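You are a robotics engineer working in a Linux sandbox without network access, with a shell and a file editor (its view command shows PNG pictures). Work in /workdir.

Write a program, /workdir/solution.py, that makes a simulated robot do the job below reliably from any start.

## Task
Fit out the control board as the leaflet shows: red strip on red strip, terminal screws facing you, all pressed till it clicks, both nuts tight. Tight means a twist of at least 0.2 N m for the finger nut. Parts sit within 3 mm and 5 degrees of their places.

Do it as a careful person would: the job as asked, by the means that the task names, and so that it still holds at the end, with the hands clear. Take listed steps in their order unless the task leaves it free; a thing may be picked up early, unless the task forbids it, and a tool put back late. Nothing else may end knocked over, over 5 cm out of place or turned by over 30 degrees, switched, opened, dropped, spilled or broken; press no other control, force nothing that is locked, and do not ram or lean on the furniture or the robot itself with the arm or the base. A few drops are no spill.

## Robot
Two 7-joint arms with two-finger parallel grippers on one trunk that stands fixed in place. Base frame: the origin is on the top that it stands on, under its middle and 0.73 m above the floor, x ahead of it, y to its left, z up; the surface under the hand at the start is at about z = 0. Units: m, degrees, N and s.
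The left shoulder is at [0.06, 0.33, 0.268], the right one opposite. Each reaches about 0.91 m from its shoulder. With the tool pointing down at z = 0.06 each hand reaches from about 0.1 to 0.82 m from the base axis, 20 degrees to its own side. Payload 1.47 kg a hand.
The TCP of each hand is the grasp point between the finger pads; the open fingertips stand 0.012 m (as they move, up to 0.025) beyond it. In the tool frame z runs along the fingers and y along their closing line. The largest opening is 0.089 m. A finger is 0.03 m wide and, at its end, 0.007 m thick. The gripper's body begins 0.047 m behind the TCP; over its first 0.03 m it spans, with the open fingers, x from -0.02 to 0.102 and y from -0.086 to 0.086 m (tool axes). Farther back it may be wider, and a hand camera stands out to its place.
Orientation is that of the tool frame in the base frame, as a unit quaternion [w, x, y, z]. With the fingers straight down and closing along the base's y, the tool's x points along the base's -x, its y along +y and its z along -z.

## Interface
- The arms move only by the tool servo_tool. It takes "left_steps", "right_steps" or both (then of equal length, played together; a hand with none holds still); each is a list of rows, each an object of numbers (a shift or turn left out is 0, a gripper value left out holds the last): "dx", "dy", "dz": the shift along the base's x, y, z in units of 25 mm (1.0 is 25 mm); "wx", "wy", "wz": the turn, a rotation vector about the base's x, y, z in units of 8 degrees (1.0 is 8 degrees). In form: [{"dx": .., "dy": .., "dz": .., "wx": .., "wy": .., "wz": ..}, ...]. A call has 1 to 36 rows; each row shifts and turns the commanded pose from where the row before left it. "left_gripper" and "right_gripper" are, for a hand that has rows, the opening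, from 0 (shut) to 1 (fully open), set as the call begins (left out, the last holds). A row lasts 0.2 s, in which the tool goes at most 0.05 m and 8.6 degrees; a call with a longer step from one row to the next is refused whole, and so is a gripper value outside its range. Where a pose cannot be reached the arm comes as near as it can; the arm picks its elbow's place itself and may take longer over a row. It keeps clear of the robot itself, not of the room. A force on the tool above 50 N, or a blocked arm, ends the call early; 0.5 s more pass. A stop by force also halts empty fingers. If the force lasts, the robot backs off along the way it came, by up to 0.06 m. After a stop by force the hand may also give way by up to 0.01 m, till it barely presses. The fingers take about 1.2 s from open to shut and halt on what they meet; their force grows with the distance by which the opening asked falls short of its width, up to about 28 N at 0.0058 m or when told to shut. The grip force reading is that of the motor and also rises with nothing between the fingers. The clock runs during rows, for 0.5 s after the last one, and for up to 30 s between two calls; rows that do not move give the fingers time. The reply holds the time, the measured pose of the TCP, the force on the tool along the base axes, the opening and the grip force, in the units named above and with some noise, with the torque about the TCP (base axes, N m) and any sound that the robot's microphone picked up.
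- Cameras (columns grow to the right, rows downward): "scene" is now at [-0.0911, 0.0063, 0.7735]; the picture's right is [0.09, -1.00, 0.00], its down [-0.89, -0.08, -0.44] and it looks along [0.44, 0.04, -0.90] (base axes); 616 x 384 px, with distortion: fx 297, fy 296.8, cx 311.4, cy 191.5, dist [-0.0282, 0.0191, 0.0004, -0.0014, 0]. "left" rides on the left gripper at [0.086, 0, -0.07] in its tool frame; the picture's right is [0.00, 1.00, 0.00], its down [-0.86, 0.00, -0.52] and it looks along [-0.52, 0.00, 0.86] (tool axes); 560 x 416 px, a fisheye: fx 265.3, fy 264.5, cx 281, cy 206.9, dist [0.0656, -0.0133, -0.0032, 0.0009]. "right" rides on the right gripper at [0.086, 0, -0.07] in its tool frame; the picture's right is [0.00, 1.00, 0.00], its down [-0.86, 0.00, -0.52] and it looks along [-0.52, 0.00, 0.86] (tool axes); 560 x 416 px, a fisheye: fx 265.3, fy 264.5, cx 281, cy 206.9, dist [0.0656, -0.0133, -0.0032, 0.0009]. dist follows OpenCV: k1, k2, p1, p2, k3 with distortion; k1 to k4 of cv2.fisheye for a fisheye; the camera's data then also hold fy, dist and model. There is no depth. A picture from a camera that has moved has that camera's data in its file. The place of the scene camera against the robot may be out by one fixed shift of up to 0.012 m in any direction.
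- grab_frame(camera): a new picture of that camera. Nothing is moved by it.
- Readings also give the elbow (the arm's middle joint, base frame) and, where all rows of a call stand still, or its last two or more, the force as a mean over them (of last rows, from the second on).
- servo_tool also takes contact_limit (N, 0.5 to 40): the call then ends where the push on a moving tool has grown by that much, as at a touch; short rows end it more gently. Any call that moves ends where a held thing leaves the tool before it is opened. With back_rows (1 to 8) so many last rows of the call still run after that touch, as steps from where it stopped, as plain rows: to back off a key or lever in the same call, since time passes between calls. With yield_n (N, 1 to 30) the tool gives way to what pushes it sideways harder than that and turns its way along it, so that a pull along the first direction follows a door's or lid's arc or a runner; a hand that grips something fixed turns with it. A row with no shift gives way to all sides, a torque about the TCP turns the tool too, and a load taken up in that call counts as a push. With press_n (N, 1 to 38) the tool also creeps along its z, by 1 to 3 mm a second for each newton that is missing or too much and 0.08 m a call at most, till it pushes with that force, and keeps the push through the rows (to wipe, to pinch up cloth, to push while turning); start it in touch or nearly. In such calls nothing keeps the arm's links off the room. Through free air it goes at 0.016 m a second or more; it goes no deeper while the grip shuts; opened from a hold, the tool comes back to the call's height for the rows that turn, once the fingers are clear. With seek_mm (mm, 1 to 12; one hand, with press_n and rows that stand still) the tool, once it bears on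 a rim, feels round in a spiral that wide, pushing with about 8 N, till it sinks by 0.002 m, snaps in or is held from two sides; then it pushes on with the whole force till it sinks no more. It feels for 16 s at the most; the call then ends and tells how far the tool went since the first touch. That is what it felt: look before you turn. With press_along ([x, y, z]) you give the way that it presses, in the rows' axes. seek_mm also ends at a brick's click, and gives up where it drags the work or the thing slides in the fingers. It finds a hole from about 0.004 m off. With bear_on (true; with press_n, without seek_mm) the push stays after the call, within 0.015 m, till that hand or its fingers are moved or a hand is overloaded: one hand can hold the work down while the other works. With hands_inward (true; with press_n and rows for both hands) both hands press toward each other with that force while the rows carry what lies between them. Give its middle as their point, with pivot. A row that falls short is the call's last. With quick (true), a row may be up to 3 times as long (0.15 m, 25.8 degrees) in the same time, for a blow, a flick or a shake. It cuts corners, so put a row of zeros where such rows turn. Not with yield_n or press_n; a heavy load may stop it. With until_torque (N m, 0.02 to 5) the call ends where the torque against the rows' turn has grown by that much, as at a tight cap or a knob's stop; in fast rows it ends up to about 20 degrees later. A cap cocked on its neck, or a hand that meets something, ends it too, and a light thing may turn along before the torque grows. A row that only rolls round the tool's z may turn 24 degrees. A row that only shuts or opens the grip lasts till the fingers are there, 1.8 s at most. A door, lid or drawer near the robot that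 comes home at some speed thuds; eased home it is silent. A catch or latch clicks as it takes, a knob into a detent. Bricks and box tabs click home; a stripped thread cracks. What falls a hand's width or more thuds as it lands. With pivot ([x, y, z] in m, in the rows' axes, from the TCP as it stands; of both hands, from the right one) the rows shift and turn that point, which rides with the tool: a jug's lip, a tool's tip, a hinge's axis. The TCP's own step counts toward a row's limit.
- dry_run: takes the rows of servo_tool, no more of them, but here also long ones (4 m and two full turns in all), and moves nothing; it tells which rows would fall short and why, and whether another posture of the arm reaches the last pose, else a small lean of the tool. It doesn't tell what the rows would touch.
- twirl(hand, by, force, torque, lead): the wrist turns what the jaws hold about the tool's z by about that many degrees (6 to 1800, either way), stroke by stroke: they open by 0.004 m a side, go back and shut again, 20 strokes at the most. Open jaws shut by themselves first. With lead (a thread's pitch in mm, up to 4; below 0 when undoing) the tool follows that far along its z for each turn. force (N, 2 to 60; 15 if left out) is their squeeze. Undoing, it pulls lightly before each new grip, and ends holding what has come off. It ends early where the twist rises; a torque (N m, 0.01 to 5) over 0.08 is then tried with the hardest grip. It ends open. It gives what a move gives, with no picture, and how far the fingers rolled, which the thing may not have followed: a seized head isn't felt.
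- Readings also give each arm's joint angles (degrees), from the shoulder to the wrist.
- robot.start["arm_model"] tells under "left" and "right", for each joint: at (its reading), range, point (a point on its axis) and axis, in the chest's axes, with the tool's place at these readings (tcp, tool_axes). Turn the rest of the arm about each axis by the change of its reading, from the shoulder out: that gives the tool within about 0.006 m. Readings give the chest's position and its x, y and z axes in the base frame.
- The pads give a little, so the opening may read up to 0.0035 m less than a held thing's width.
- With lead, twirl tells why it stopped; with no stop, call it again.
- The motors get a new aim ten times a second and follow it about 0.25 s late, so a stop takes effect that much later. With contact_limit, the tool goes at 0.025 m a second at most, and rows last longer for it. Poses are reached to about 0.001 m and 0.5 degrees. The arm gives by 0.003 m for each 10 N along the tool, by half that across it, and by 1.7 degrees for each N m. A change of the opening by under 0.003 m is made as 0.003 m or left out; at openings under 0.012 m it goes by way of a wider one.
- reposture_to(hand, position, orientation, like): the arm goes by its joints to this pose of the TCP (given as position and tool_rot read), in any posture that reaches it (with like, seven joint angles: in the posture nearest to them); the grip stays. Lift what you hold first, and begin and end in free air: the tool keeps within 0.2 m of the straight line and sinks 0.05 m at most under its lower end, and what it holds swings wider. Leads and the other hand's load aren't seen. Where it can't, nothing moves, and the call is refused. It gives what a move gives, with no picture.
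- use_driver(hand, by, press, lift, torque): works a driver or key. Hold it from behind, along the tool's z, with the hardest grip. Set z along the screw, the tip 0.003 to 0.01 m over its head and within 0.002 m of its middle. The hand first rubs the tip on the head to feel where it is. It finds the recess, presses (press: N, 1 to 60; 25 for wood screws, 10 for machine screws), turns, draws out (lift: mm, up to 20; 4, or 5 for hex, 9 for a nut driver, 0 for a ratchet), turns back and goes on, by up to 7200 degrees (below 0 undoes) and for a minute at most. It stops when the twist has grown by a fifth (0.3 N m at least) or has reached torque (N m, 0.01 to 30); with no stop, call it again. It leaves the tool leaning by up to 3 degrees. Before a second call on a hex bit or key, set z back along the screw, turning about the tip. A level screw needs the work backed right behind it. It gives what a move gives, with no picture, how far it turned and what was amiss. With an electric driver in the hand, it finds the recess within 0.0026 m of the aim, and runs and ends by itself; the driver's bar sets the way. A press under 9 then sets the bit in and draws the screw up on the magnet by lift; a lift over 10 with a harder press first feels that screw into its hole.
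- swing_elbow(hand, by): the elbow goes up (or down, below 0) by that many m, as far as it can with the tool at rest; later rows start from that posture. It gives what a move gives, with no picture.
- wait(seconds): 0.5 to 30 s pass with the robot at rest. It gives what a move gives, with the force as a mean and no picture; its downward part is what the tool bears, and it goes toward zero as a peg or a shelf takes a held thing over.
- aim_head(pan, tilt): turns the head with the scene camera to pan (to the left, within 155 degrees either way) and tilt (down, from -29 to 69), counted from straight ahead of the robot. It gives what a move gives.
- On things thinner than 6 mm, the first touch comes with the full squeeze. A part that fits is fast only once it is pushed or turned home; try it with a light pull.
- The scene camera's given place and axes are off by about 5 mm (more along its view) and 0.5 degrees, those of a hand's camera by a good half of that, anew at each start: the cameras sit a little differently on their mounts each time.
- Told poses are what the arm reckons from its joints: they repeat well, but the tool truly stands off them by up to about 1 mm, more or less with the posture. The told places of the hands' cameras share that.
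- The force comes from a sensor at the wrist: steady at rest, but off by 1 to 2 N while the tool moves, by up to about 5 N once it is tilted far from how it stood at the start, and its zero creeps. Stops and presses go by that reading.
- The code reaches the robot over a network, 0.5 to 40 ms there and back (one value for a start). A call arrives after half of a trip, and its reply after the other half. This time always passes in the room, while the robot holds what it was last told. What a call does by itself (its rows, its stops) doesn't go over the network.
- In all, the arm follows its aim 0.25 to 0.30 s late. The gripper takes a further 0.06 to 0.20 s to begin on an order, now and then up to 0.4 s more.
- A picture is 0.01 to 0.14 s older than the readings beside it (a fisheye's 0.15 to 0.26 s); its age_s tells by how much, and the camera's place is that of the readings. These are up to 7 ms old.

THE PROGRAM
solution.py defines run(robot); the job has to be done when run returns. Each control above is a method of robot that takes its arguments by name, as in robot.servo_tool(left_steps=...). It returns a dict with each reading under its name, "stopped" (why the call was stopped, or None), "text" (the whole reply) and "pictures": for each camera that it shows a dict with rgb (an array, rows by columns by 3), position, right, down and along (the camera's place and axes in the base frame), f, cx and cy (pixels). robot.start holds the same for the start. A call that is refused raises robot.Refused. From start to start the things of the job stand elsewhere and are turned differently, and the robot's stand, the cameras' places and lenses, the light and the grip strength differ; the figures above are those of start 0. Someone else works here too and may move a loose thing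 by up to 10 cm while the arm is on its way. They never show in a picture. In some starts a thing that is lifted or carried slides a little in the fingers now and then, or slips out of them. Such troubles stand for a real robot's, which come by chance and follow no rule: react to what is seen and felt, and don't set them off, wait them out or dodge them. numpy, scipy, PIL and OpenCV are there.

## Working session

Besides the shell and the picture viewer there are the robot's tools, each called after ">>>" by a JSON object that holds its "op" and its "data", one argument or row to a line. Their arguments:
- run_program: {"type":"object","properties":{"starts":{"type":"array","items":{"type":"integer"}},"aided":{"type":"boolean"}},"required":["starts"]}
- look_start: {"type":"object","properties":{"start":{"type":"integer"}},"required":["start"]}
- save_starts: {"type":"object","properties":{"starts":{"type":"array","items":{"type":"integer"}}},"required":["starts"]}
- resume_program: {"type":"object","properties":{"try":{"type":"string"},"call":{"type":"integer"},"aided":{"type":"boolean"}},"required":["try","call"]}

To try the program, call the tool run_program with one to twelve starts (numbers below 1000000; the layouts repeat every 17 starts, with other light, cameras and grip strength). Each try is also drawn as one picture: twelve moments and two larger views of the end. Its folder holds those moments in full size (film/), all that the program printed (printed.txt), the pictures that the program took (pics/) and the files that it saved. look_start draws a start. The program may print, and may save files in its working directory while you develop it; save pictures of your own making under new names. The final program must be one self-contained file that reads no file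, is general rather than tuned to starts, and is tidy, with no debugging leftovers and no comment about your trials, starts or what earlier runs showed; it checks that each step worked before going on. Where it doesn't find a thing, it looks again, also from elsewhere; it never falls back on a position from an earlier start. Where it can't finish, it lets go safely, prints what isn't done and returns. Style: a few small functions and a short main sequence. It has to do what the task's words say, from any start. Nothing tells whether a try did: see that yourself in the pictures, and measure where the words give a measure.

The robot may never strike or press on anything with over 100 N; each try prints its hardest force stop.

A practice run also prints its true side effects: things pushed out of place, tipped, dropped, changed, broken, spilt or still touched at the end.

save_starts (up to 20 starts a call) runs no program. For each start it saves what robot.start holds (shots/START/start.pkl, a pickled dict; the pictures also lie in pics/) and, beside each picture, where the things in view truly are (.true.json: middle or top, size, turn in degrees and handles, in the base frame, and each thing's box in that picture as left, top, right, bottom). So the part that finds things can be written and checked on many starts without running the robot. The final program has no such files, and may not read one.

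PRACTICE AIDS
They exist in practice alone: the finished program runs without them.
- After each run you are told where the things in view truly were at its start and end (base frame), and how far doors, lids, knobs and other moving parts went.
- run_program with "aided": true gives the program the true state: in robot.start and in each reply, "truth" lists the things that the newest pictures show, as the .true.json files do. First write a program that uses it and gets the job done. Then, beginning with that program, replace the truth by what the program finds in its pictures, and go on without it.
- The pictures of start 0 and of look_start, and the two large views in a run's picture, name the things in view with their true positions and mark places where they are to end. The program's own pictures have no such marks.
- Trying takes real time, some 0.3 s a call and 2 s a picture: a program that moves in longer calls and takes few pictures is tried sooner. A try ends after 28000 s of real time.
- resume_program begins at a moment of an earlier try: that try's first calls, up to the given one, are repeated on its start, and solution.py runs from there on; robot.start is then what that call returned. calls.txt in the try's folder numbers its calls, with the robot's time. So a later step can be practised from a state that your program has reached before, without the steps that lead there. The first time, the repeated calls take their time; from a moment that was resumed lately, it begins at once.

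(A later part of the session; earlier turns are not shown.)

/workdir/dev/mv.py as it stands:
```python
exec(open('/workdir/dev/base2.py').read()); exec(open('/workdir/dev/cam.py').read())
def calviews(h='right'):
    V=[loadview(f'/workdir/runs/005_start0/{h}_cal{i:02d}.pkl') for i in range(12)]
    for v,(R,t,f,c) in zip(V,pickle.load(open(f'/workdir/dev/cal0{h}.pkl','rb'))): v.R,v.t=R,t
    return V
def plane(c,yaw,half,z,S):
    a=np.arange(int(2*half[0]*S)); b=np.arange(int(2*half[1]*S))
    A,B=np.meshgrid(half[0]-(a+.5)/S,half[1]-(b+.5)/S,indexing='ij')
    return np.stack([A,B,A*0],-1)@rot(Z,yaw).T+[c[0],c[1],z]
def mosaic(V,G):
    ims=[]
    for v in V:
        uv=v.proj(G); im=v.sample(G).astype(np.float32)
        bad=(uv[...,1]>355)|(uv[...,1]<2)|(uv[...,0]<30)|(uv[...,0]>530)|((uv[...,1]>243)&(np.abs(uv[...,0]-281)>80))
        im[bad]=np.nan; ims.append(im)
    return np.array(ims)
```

View /workdir/v/a.png

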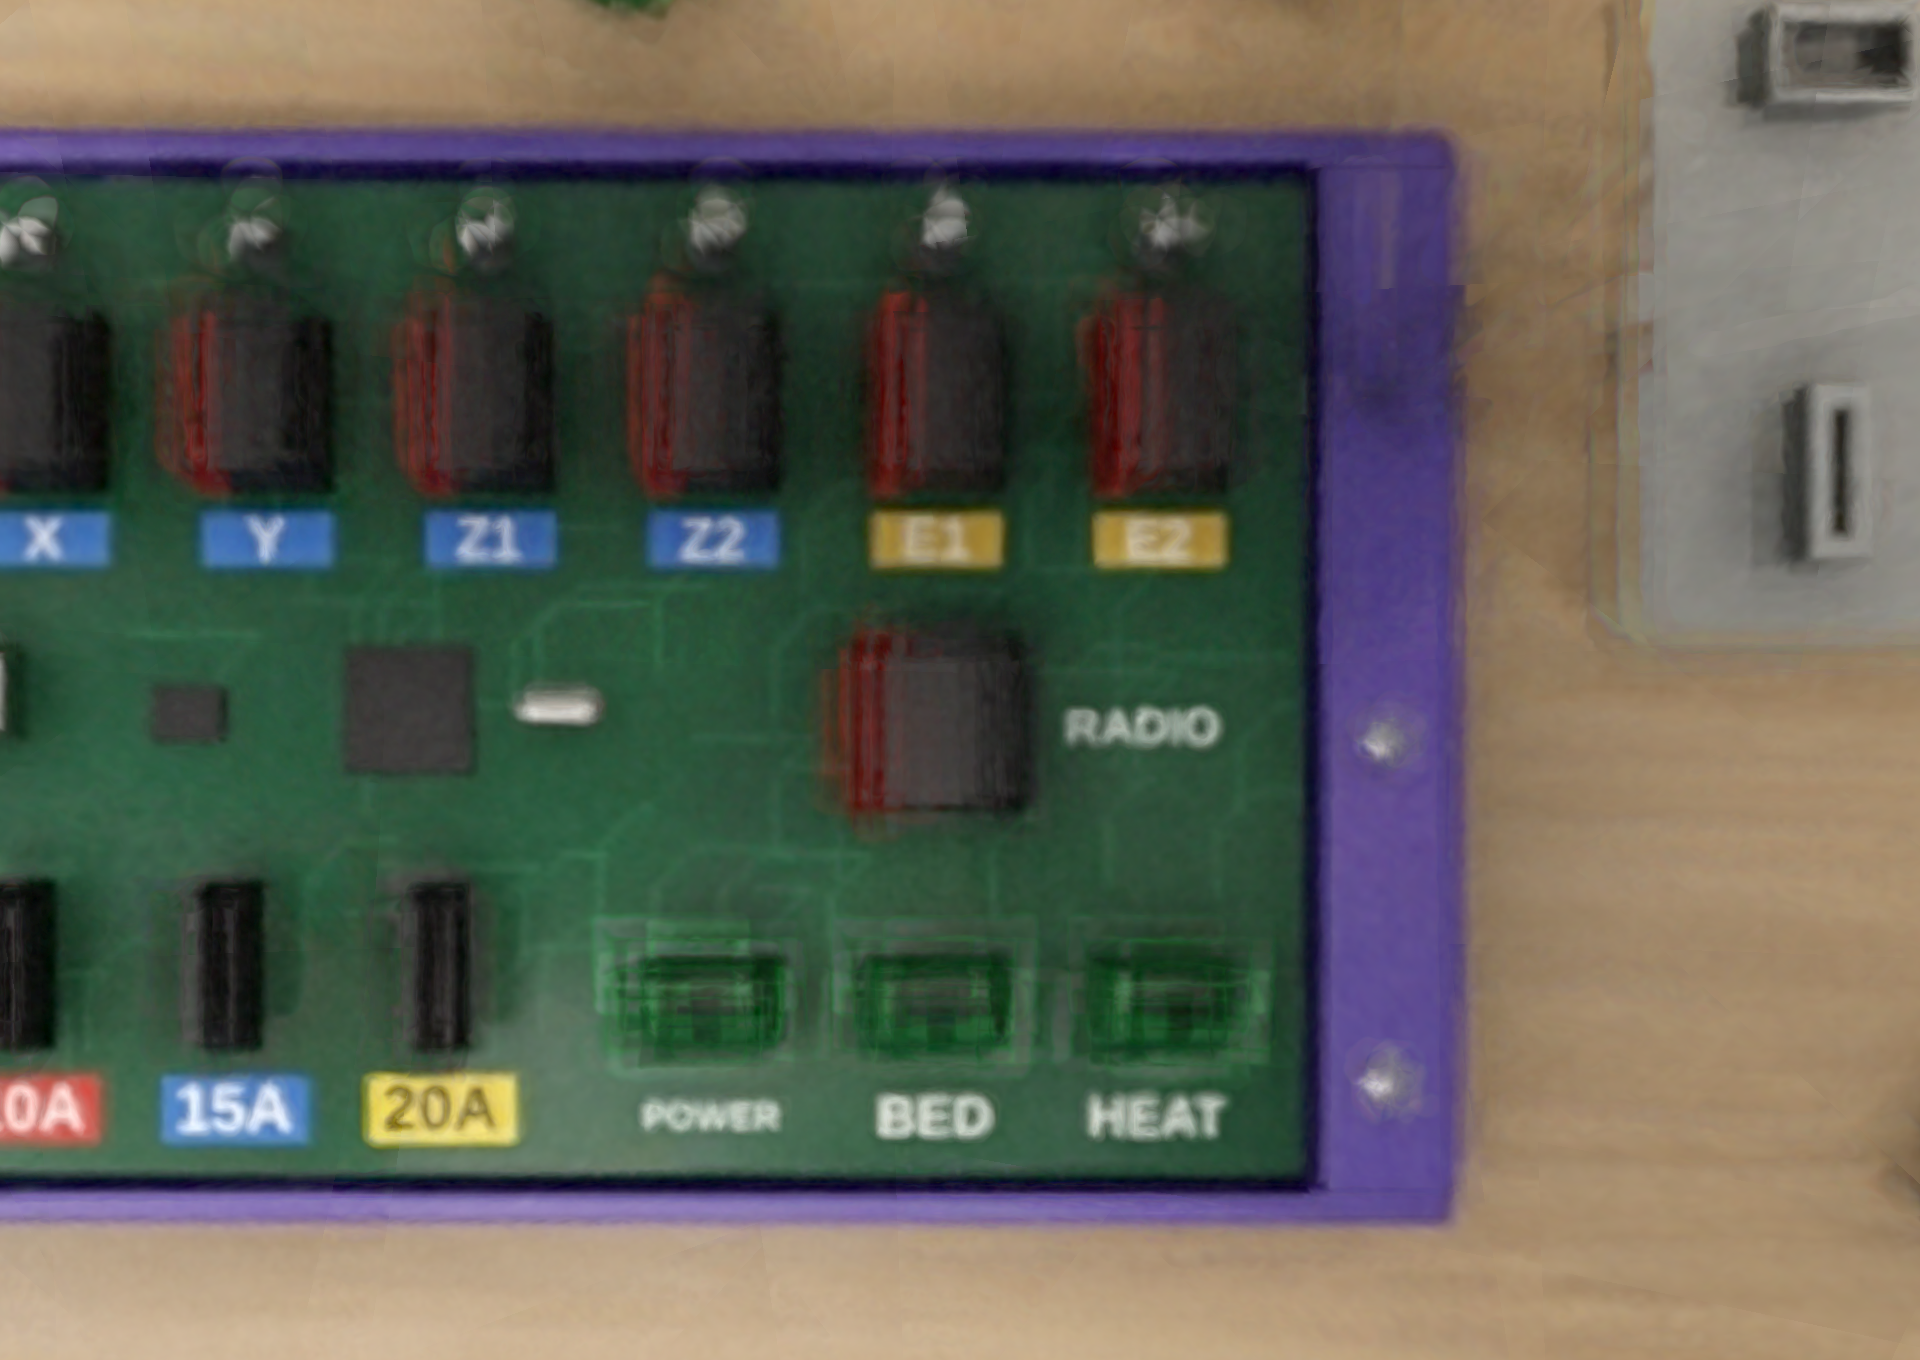

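```bash
cd /workdir; cat > dev/t3.py <<'E'
exec(open('/workdir/dev/mv.py').read())
import warnings; warnings.simplefilter('ignore')
for h in ('right','left'):
  V=calviews(h)
  def px(u,v): return (.34+(680-v)/8000,.025+(960-u)/8000)
  for nm,c,half in [('label',px(600,540),(.005,.035)),('bed',px(935,1118),(.005,.03)),('term',px(935,1000),(.009,.04)),('red',px(655,400),(.013,.005)),('radio',px(865,720),(.014,.005)),('fuse',px(440,965),(.013,.006)),('screw',px(1385,740),(.005,.005)),('stud',px(1385,400),(.005,.005)),('cap',px(715,225),(.005,.005)),('pocket',px(1835,470),(.013,.006)),('tpocket',px(1850,55),(.008,.012)),('wood',px(900,1330),(.01,.05)),('usb',px(-40,700),(.008,.008))]:
    zs=np.arange(-.004,.025 if nm!='stud' else .07,.00025); sc=[]
    for z in zs:
        m=mosaic(V,plane(c,0,half,z,3000)); m=m.mean(-1) if nm not in('red','radio') else m[...,0]
        m=np.array([i-cv2.GaussianBlur(i,(0,0),3) for i in m if not np.isnan(i).any()])
        sc.append((m.mean(0)**2).mean() if len(m)>3 else 0)
    print(h,nm,round(zs[np.argmax(sc)]*1000,2))
V=calviews()
out=[]
for z in (.0105,.019):
    G=plane((.34,.070),0,(.075,.115),z,8000)
    m=np.nan_to_num(np.nanmedian(mosaic(V,G),0))
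    cv2.imwrite(f'/workdir/v/{"ab"[z>.012]}.png',(255*(m/255).clip(0,1)**.6).astype(np.uint8)[:,:,::-1])
E
python3 dev/t3.py
```

```text
right label 9.75
right bed 9.75
right term 18.0
right red 17.75
right radio 17.75
right fuse 17.75
right screw 13.5
right stud 41.25
right cap 16.5
right pocket 11.0
right tpocket 4.75
right wood 16.25
right usb 14.5
left label 11.5
left bed 11.5
left term 19.75
left red 19.5
left radio 19.5
left fuse 19.0
left screw 14.5
left stud 41.0
left cap 18.0
left pocket 12.75
left tpocket 4.5
left wood 19.75
left usb 17.0
```

View /workdir/v/b.png

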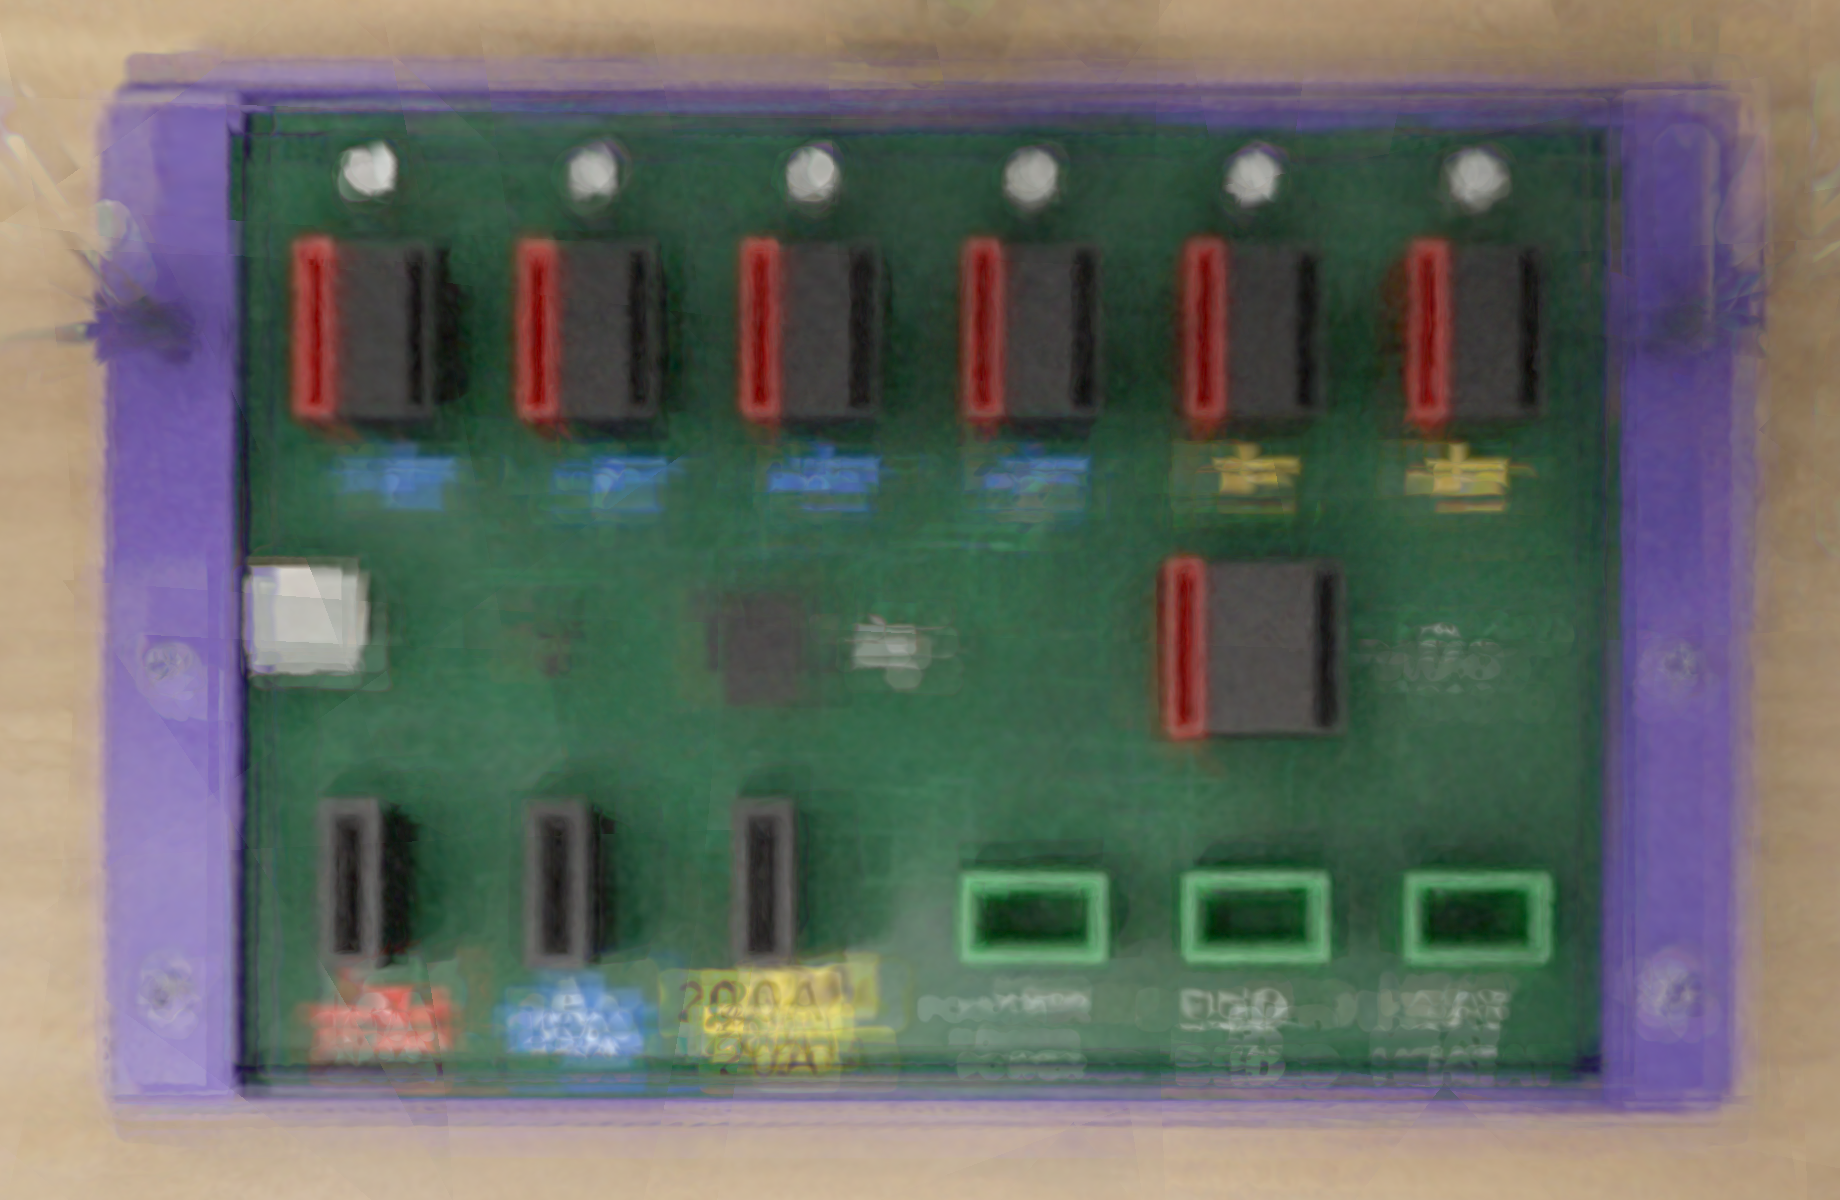

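```bash
cd /workdir; ls; ls dev runs v | head -120; wc -l dev/*.py
```

```text
dev
pics
runs
shots
solution.py
start0
v
dev:
base.py
base2.py
cal0.pkl
cal0left.pkl
cal0right.pkl
cam.py
corr0.npy
corr0left.npy
corr0right.npy
e1.py
e2.py
e3.py
kin.py
mv.py
sheet.py
t2.py
t3.py
t_ba.py
t_ho.py
t_kin.py

runs:
002_start0
004_start0
005_start0

v:
a.png
b.png
c.png
g0.png
g1.png
g2.png
r1.png
r10.png
   39 dev/base.py
   79 dev/base2.py
   33 dev/cam.py
   25 dev/e1.py
   45 dev/e2.py
   45 dev/e3.py
   23 dev/kin.py
   16 dev/mv.py
   15 dev/sheet.py
    9 dev/t2.py
   18 dev/t3.py
   54 dev/t_ba.py
   62 dev/t_ho.py
   23 dev/t_kin.py
  486 total
```

```bash
cd /workdir; cat dev/base2.py; cat dev/cam.py; cat dev/mv.py; cat dev/e3.py
```

```text
import math, time, json, os, pickle
import numpy as np, cv2
from scipy.spatial.transform import Rotation as Rot
np.set_printoptions(precision=4,suppress=True,linewidth=200)
X,Y,Z=np.eye(3)
def quatR(q): return Rot.from_quat([q[1],q[2],q[3],q[0]]).as_matrix()
def Rquat(R):
    q=Rot.from_matrix(R).as_quat(); return [float(q[3]),float(q[0]),float(q[1]),float(q[2])]
def rot(axis,deg):
    a=np.array(axis,float); return Rot.from_rotvec(a/np.linalg.norm(a)*math.radians(deg)).as_matrix()
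def down(cam,pitch=0):
    "camera toward azimuth cam; pitch>0 raises the camera"
    return rot(Z,cam+180)@np.diag([-1.,1,-1])@rot(Y,pitch)
def aim(tgt,R,dist):
    return np.array(tgt)-R@(np.array([.086,0,-.07])+np.array([-.5173,0,.8558])*dist)
class Arm:
    def __init__(s,rig,h):
        s.rig=rig; s.h=h; s.sg=1 if h=='right' else -1; s.S=np.array([.06,-.33*s.sg,.268])
    p=property(lambda s:np.array(s.rig.last[s.h+'_position'],float))
    R=property(lambda s:quatR(s.rig.last[s.h+'_tool_rot']))
    q=property(lambda s:np.array(s.rig.last[s.h+'_joint angles'],float))
    w=property(lambda s:s.rig.last[s.h+'_opening'])
    F=property(lambda s:np.array(s.rig.last[s.h+'_ft_force'],float))
    def fk(s,q):
        R=np.eye(3); p=s.S.copy(); P=[]
        for ax,a,d in zip((Z*s.sg,Y,Z*s.sg,Y,Z*s.sg,Y,Z*s.sg),q,([0,0,0],[0,0,.293],[.0525,0,0],[-.0775,0,.3425],[0,0,0],[-.076,0,0],[0,0,.247])):
            R=R@rot(ax,a); p=p+R@d; P.append(p)
        return p,R@np.diag([-1.,-1,1]),np.array(P)
    def ik(s,p,R):
        S=s.S; z=R[:,2]; C=p-z*.247; f=(C-S)/np.linalg.norm(C-S)
        a=math.hypot(.293,.0525); b=math.hypot(.3425,.0775)
        for it in range(40):
            u=f-z*(f@z); u/=np.linalg.norm(u)
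            d=C-.076*u-S; D=np.linalg.norm(d); Dc=min(max(D,.1),a+b-.005)
            az=math.atan2(d[1],d[0]); el=math.atan2(math.hypot(d[0],d[1]),d[2])
            q2=el-math.acos((a*a+Dc*Dc-b*b)/(2*a*Dc))-math.atan2(.0525,.293); q4=math.pi-math.acos((a*a+b*b-Dc*Dc)/(2*a*b))+math.atan2(.0525,.293)+math.atan2(.0775,.3425)
            f0=f; t=q2+q4; f=np.array([math.sin(t)*math.cos(az),math.sin(t)*math.sin(az),math.cos(t)])
            if np.linalg.norm(f-f0)<1e-4: break
        else: return None
        if D!=Dc: return None
        n=np.array([-math.sin(az),math.cos(az),0]); m=np.cross(f,z); m/=np.linalg.norm(m)
        return np.degrees([az*s.sg,q2,0,q4,s.sg*math.atan2(np.cross(n,m)@f,n@m),math.acos(f@z),s.sg*math.atan2(np.cross(u,R[:,0])@z,u@R[:,0])])
    def rows(s,path,step=.04,ang=8.):
        rows=[]; p0,R0=s.p,s.R
        for p,R in path:
            d=p-p0; w=np.degrees(Rot.from_matrix(R@R0.T).as_rotvec())
            n=max(1,int(math.ceil(max(np.linalg.norm(d)/step,np.linalg.norm(w)/ang))))
            rows+=[dict(zip(('dx','dy','dz','wx','wy','wz'),np.r_[d/.025,w/8]/n))]*n; p0,R0=p,R
        return rows
    def send(s,rows,grip=None,**k):
        while rows:
            kw={s.h+'_steps':rows[:36]}; rows=rows[36:]
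            if grip is not None: kw[s.h+'_gripper']=float(np.clip(grip/.0888,0,1))
            s.rig.last=r=s.rig.r.servo_tool(**kw,**k)
            if r['stopped']: print('STOP',r['stopped']); break
        return r
    def move(s,p,R=None,step=.04,settle=2,**k):
        p=np.array(p,float); R=s.R if R is None else R
        r=s.send(s.rows([(p,R)],step)+[{}]*settle,**k); s.report(p,R); return r
    def report(s,p,R):
        e=np.linalg.norm(s.p-p); a=np.degrees(Rot.from_matrix(R@s.R.T).magnitude())
        if e>0.002 or a>1: print('short',s.h,np.round(p,3),round(e,4),round(a,1))
    def travel(s,p,R,settle=2,**k):
        p=np.array(p,float); q0=s.q; q=s.ik(p,R); n=int(np.abs(q-q0).max()/7)+1
        path=[s.fk(q0+(q-q0)*t)[:2] for t in np.linspace(0,1,n+1)[1:-1]]+[(p,R)]
        r=s.send(s.rows(path)+[{}]*settle,**k); s.report(p,R)
        print('travel',s.h,q.round(),s.q.round(),'err',((s.p-p)*1000).round(1),'minz',round(min(x[0][2] for x in path),3)); return r
    def grip(s,w,n=1): return s.send([{}]*n,grip=w)
    def snap(s,name): return s.rig.snap(s.h,name)
class Rig:
    def __init__(s,robot):
        s.r=robot; s.last=robot.start; s.L=Arm(s,'left'); s.R=Arm(s,'right')
    def snap(s,cam,name):
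        r=s.r.grab_frame(camera=cam); pic=r['pictures'][cam]
        pickle.dump({'pic':pic,'read':{k:v for k,v in s.last.items() if k not in('pictures',)},'truth':r.get('truth')},open(name+'.pkl','wb'))
        return pic
def handover(sg,H=(.27,-.08,.175),az=118,dip=17):
    "A's frame; sg=+1: A is the right arm"
    R=down(az*sg+180,-(90-dip)); return np.array(H)*[1,sg,1],R
class View:
    """One picture with its camera: columns of R are right, down, along."""
    def __init__(s,pic,R=None,t=None):
        s.rgb=pic['rgb']; s.f=np.array([pic['f'],pic.get('fy',pic['f'])]); s.c=np.array([pic['cx'],pic['cy']]); s.k=np.array(pic['dist']); s.model=pic['model']
        s.R=np.c_[pic['right'],pic['down'],pic['along']] if R is None else R
        s.t=np.array(pic['position']) if t is None else t
    def proj_cam(s,X):
        r=np.hypot(X[...,0],X[...,1])+1e-12
        if s.model=='fisheye':
            th=np.arctan2(r,X[...,2]); t2=th*th
            d=th*(1+t2*(s.k[0]+t2*(s.k[1]+t2*(s.k[2]+t2*s.k[3]))))
            return X[...,:2]*(d/r)[...,None]*s.f+s.c
        x=X[...,0]/X[...,2]; y=X[...,1]/X[...,2]; r2=x*x+y*y; k=s.k
        g=1+r2*(k[0]+r2*(k[1]+r2*k[4]))
        return np.stack([x*g+2*k[2]*x*y+k[3]*(r2+2*x*x),y*g+k[2]*(r2+2*y*y)+2*k[3]*x*y],-1)*s.f+s.c
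    def proj(s,P): return s.proj_cam((P-s.t)@s.R)
    def rays(s,uv):
        m=(np.asarray(uv,float)-s.c)/s.f; d=np.hypot(m[...,0],m[...,1])+1e-12; th=d.copy()
        for _ in range(6):
            t2=th*th; th=d/(1+t2*(s.k[0]+t2*(s.k[1]+t2*(s.k[2]+t2*s.k[3]))))
        return np.concatenate([m*(np.sin(th)/d)[...,None],np.cos(th)[...,None]],-1)@s.R.T
    def onplane(s,uv,z):
        d=s.rays(uv); return s.t+d*((z-s.t[2])/d[...,2])[...,None]
    def sample(s,P,interp=cv2.INTER_CUBIC):
        uv=s.proj(P).astype(np.float32); return cv2.remap(s.rgb,uv[...,0],uv[...,1],interp)
def loadview(f,corr=None):
    d=pickle.load(open(f,'rb')); v=View(d['pic']); v.read=d['read']; v.truth=d.get('truth')
    U,_,Vt=np.linalg.svd(v.R); v.R=U@Vt
    v.R0,v.t0=v.R.copy(),v.t.copy()
    if corr is not None: setcorr(v,corr)
    return v
def setcorr(v,c):
    v.R=v.R0@Rot.from_rotvec(c[3:6]).as_matrix(); v.t=v.t0+v.R0@c[:3]
exec(open('/workdir/dev/base2.py').read()); exec(open('/workdir/dev/cam.py').read())
def calviews(h='right'):
    V=[loadview(f'/workdir/runs/005_start0/{h}_cal{i:02d}.pkl') for i in range(12)]
    for v,(R,t,f,c) in zip(V,pickle.load(open(f'/workdir/dev/cal0{h}.pkl','rb'))): v.R,v.t=R,t
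    return V
def plane(c,yaw,half,z,S):
    a=np.arange(int(2*half[0]*S)); b=np.arange(int(2*half[1]*S))
    A,B=np.meshgrid(half[0]-(a+.5)/S,half[1]-(b+.5)/S,indexing='ij')
    return np.stack([A,B,A*0],-1)@rot(Z,yaw).T+[c[0],c[1],z]
def mosaic(V,G):
    ims=[]
    for v in V:
        uv=v.proj(G); im=v.sample(G).astype(np.float32)
        bad=(uv[...,1]>355)|(uv[...,1]<2)|(uv[...,0]<30)|(uv[...,0]>530)|((uv[...,1]>243)&(np.abs(uv[...,0]-281)>80))
        im[bad]=np.nan; ims.append(im)
    return np.array(ims)
def tip(w): return .012+math.sqrt(.055**2-(.035465-(.0888-w)/2)**2)-.042039
def run(robot):
    g=Rig(robot); t=time.time(); L,Rr=g.L,g.R
    C=np.array([0.34,0.025,0.012])
    park=lambda a:a.travel([0.30,-a.sg*0.42,0.25],down(-a.sg*20))
    print(L.q,Rr.q)
    for a,o in ((Rr,L),(L,Rr)):
        park(o); sg=a.sg
        for i,(yaw,pitch,dist,off) in enumerate([(-170,10,.19,(0,0)),(180,10,.15,(0.02,.05)),(180,10,.15,(0.02,-.05)),(180,0,.15,(-0.03,-.05)),(180,0,.15,(-0.03,.05)),(135,0,.19,(0,0)),(90,0,.16,(0,.04)),(90,0,.16,(0,-.04)),(45,10,.19,(0,0)),(0,10,.19,(0,0)),(-45,10,.19,(0,0)),(-80,0,.19,(0,0))]):
            if i==0: yaw=175
            R=down(yaw*sg,pitch); p=aim(C+[off[0],off[1],0],R,dist)
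            a.travel(p,R,settle=3); a.snap(f'{a.h}_cal{i:02d}')
        # post and bases
        a.travel([0.25,-sg*0.1,0.2],down(20*sg,-20)); a.snap(f'{a.h}_post0')
        a.travel([0.17,-sg*0.15,0.2],down(-40*sg,-25)); a.snap(f'{a.h}_post1')
        a.travel([0.3,-sg*0.2,0.25],down(0))
    park(L)
    # driver
    A,B=Rr,L
    c=np.array([0.28,-0.115,0.007]); az=111
    R=down(az+180,12); xa,ya,za=R.T
    edge=c+xa*0.0005; w=.020
    p=edge+xa*.015; p=p+za*((.001-edge[2])/za[2])-za*tip(w)
    A.travel(p-za*.08,R,grip=.03); A.snap('pick0'); A.move(p-za*.03); A.snap('pick1')
    r=A.move(p,R,contact_limit=6); print(r['text']); A.snap('pick2')
    r=A.grip(0); print(A.w,r['right_grip_force'],A.F); A.snap('pick3')
    A.move(p+[0,0,.1]); A.snap('pick4'); print(A.w)
    H,RA=handover(1,(.27,-.08,.19),120,10); xa,ya,za=RA.T
    A.travel(H+.015*xa-(tip(w)-.0066)*za,RA); A.snap('hoA')
    RB=lambda xb:np.c_[xb,np.cross(xa,xb),xa]
    B.travel(H-.16*xa+[0,.05,0],RB(ya),grip=.025)
    for i,an in enumerate((0,45,90,135,180)):
        xb=rot(xa,an if (np.cross(xa,ya)@za<0) else -an)@ya
        B.travel(H-.06*xa,RB(xb)); B.snap(f'hoB{i}')
    pB=H-xa*(tip(.013)+.002)
    r=robot.dry_run(left_steps=B.rows([(pB,RB(-ya))],.005)); print(r['text'])
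    r=B.move(pB,RB(-ya),contact_limit=6); print(r['text']); B.snap('hoB5'); A.snap('hoA1'); g.snap('scene','hoS')
    r=B.grip(0); print(r['text']); B.snap('hoB6')
    r=A.grip(.03); print(r['text'])
    B.move(pB-xa*.03); B.snap('hoB7'); A.snap('hoA2'); print(B.w)
    A.grip(.088)
    for i,an in enumerate((0,45,90,135)):
        xb=rot(xa,an if (np.cross(xa,ya)@za<0) else -an)@ya
        B.travel(pB-xa*.0+[0,0,0] if False else pB-xa*.03,RB(xb)); A.snap(f'hoA3{i}')
    print(time.time()-t)
```

View /workdir/start0/pics/000_scene.png

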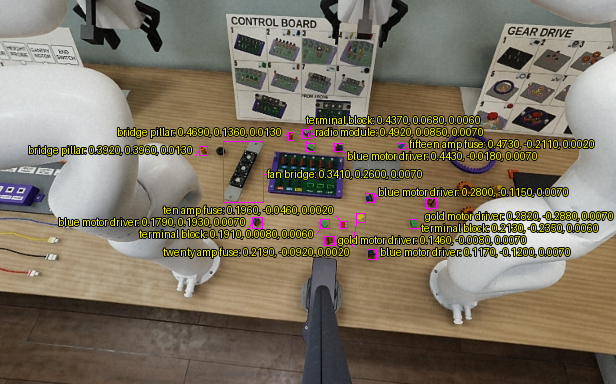

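View /workdir/v/b.png

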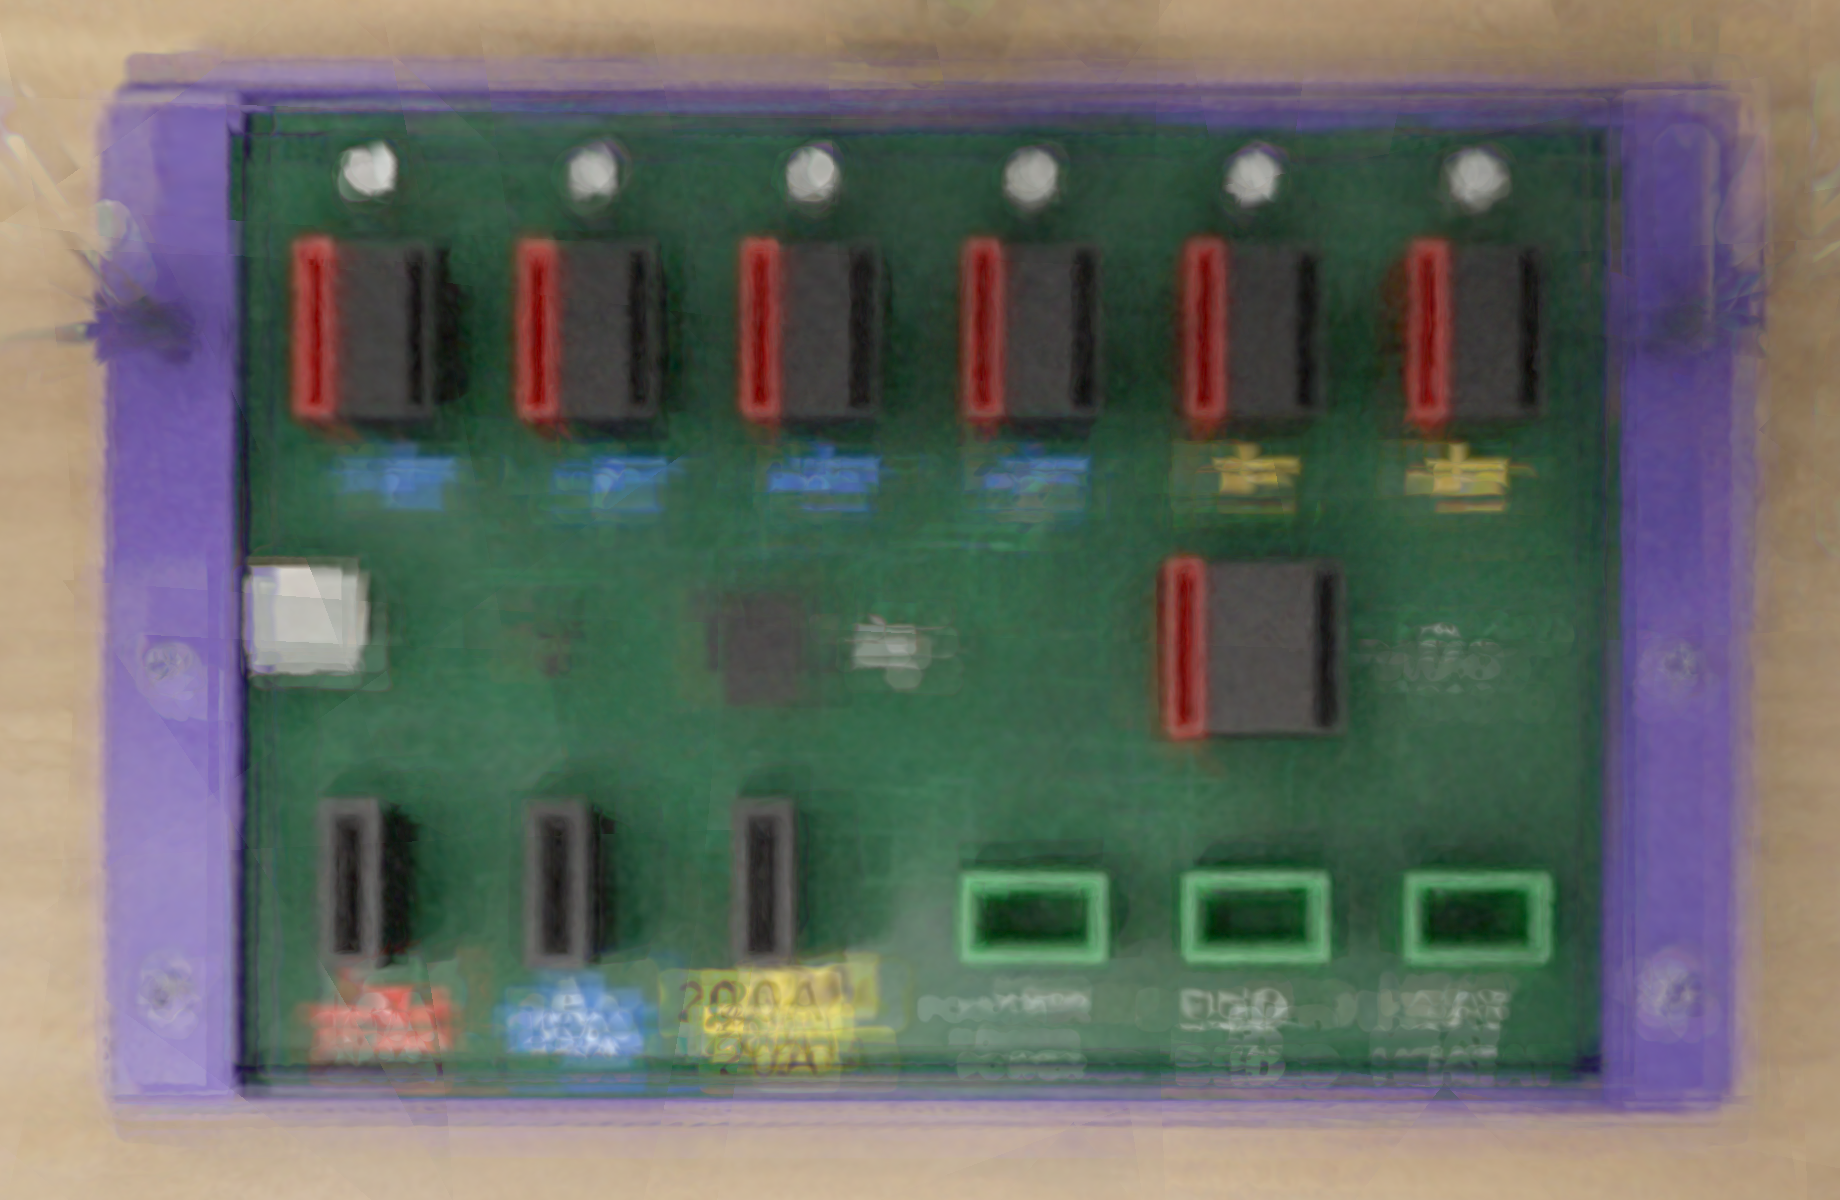

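```bash
cd /workdir; ls shots/0 shots/0/pics pics runs/005_start0 runs/002_start0; cat shots/0/pics/*scene.true.json | head -150; cat dev/sheet.py
```

```text
pics:

runs/002_start0:
board_a.pkl
board_b.pkl
board_c.pkl
board_d.pkl
board_top.pkl
calls.txt
drv_-90.pkl
drv_0.pkl
drv_90.pkl
film
film.png
fuse_-90.pkl
fuse_0.pkl
fuse_90.pkl
gold_-90.pkl
gold_0.pkl
gold_90.pkl
pics
printed.txt
solution.py
term_-90.pkl
term_0.pkl
term_90.pkl

runs/005_start0:
calls.txt
film
film.png
hoA.pkl
hoA1.pkl
hoA2.pkl
hoA30.pkl
hoA31.pkl
hoA32.pkl
hoA33.pkl
hoB0.pkl
hoB1.pkl
hoB2.pkl
hoB3.pkl
hoB4.pkl
hoB5.pkl
hoB6.pkl
hoB7.pkl
hoS.pkl
left_cal00.pkl
left_cal01.pkl
left_cal02.pkl
left_cal03.pkl
left_cal04.pkl
left_cal05.pkl
left_cal06.pkl
left_cal07.pkl
left_cal08.pkl
left_cal09.pkl
left_cal10.pkl
left_cal11.pkl
left_post0.pkl
left_post1.pkl
pick0.pkl
pick1.pkl
pick2.pkl
pick3.pkl
pick4.pkl
pics
printed.txt
right_cal00.pkl
right_cal01.pkl
right_cal02.pkl
right_cal03.pkl
right_cal04.pkl
right_cal05.pkl
right_cal06.pkl
right_cal07.pkl
right_cal08.pkl
right_cal09.pkl
right_cal10.pkl
right_cal11.pkl
right_post0.pkl
right_post1.pkl
solution.py

shots/0:
pics
start.pkl

shots/0/pics:
000_left.json
000_left.png
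000_left.true.json
000_right.json
000_right.png
000_right.true.json
000_scene.json
000_scene.png
000_scene.true.json
{"time_s": 0.0, "things": [{"name": "bridge pillar", "centre": [0.392, 0.396, 0.013], "size": [0.014, 0.014, 0.026], "yaw": 100.0, "tilt": 0, "foot_top_z": [0.0, 0.026], "box": [199, 146, 207, 155]}, {"name": "bridge pillar", "centre": [0.469, 0.136, 0.013], "size": [0.014, 0.014, 0.026], "yaw": -34.0, "tilt": 0, "foot_top_z": [0.0, 0.026], "box": [288, 132, 293, 140]}, {"name": "fan bridge", "centre": [0.341, 0.26, 0.007], "size": [0.212, 0.044, 0.014], "yaw": -12.0, "tilt": 0, "foot_top_z": [0.0, 0.014], "box": [223, 141, 263, 202]}, {"name": "blue motor driver", "centre": [0.179, 0.193, 0.007], "size": [0.015, 0.02, 0.023], "yaw": 58.0, "tilt": 102, "foot_top_z": [-0.003, 0.017], "box": [252, 217, 262, 228]}, {"name": "blue motor driver", "centre": [0.443, -0.018, 0.007], "size": [0.015, 0.02, 0.023], "yaw": -76.0, "tilt": 102, "foot_top_z": [-0.003, 0.017], "box": [334, 143, 343, 151]}, {"name": "blue motor driver", "centre": [0.117, -0.12, 0.007], "size": [0.015, 0.02, 0.023], "yaw": 14.0, "tilt": 102, "foot_top_z": [-0.003, 0.017], "box": [367, 249, 376, 259]}, {"name": "blue motor driver", "centre": [0.28, -0.115, 0.007], "size": [0.015, 0.02, 0.023], "yaw": 111.0, "tilt": 102, "foot_top_z": [-0.003, 0.017], "box": [365, 193, 374, 202]}, {"name": "gold motor driver", "centre": [0.282, -0.288, 0.007], "size": [0.015, 0.02, 0.023], "yaw": 57.0, "tilt": 102, "foot_top_z": [-0.003, 0.017], "box": [426, 198, 436, 208]}, {"name": "gold motor driver", "centre": [0.146, -0.008, 0.007], "size": [0.015, 0.02, 0.023], "yaw": -76.0, "tilt": 102, "foot_top_z": [-0.003, 0.017], "box": [324, 236, 334, 245]}, {"name": "radio module", "centre": [0.492, 0.085, 0.007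], "size": [0.02, 0.02, 0.014], "yaw": 147.0, "tilt": 0, "foot_top_z": [0.0, 0.014], "box": [302, 129, 311, 138]}, {"name": "ten amp fuse", "centre": [0.196, -0.046, 0.002], "size": [0.005, 0.019, 0.019], "yaw": -86.0, "tilt": 88, "foot_top_z": [-0.001, 0.005], "box": [340, 221, 347, 228]}, {"name": "fifteen amp fuse", "centre": [0.473, -0.211, 0.002], "size": [0.005, 0.019, 0.019], "yaw": 52.0, "tilt": 88, "foot_top_z": [-0.001, 0.005], "box": [397, 143, 405, 149]}, {"name": "twenty amp fuse", "centre": [0.219, -0.092, 0.002], "size": [0.005, 0.019, 0.019], "yaw": -130.0, "tilt": 88, "foot_top_z": [-0.001, 0.005], "box": [356, 213, 365, 222]}, {"name": "terminal block", "centre": [0.437, 0.068, 0.006], "size": [0.015, 0.012, 0.021], "yaw": 151.0, "tilt": 90, "foot_top_z": [0.0, 0.012], "box": [306, 143, 315, 151]}, {"name": "terminal block", "centre": [0.213, -0.235, 0.006], "size": [0.015, 0.012, 0.021], "yaw": 102.0, "tilt": 90, "foot_top_z": [0.0, 0.012], "box": [409, 219, 417, 228]}, {"name": "terminal block", "centre": [0.191, 0.008, 0.006], "size": [0.015, 0.012, 0.021], "yaw": 132.0, "tilt": 90, "foot_top_z": [0.0, 0.012], "box": [320, 219, 329, 228]}]}import sys,cv2,pickle,numpy as np,os
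def load(f):
    if f.endswith('.pkl'): return pickle.load(open(f,'rb'))['pic']['rgb'][:,:,::-1].copy()
    return cv2.imread(f)
def sheet(files,out,scale=2,crop=None,cols=2,flip=True):
    ims=[]
    for f in files:
        im=load(f) if isinstance(f,str) else f
        if crop: im=im[crop[1]:crop[3],crop[0]:crop[2]]
        if flip: im=im[::-1,::-1]
        im=cv2.resize(im,None,fx=scale,fy=scale,interpolation=cv2.INTER_CUBIC)
        if isinstance(f,str): cv2.putText(im,os.path.basename(f)[:-4],(5,18),0,.6,(255,255,255),2)
        ims.append(im)
    while len(ims)%cols: ims.append(ims[0]*0)
    cv2.imwrite(out,np.vstack([np.hstack(ims[i:i+cols]) for i in range(0,len(ims),cols)]))
```

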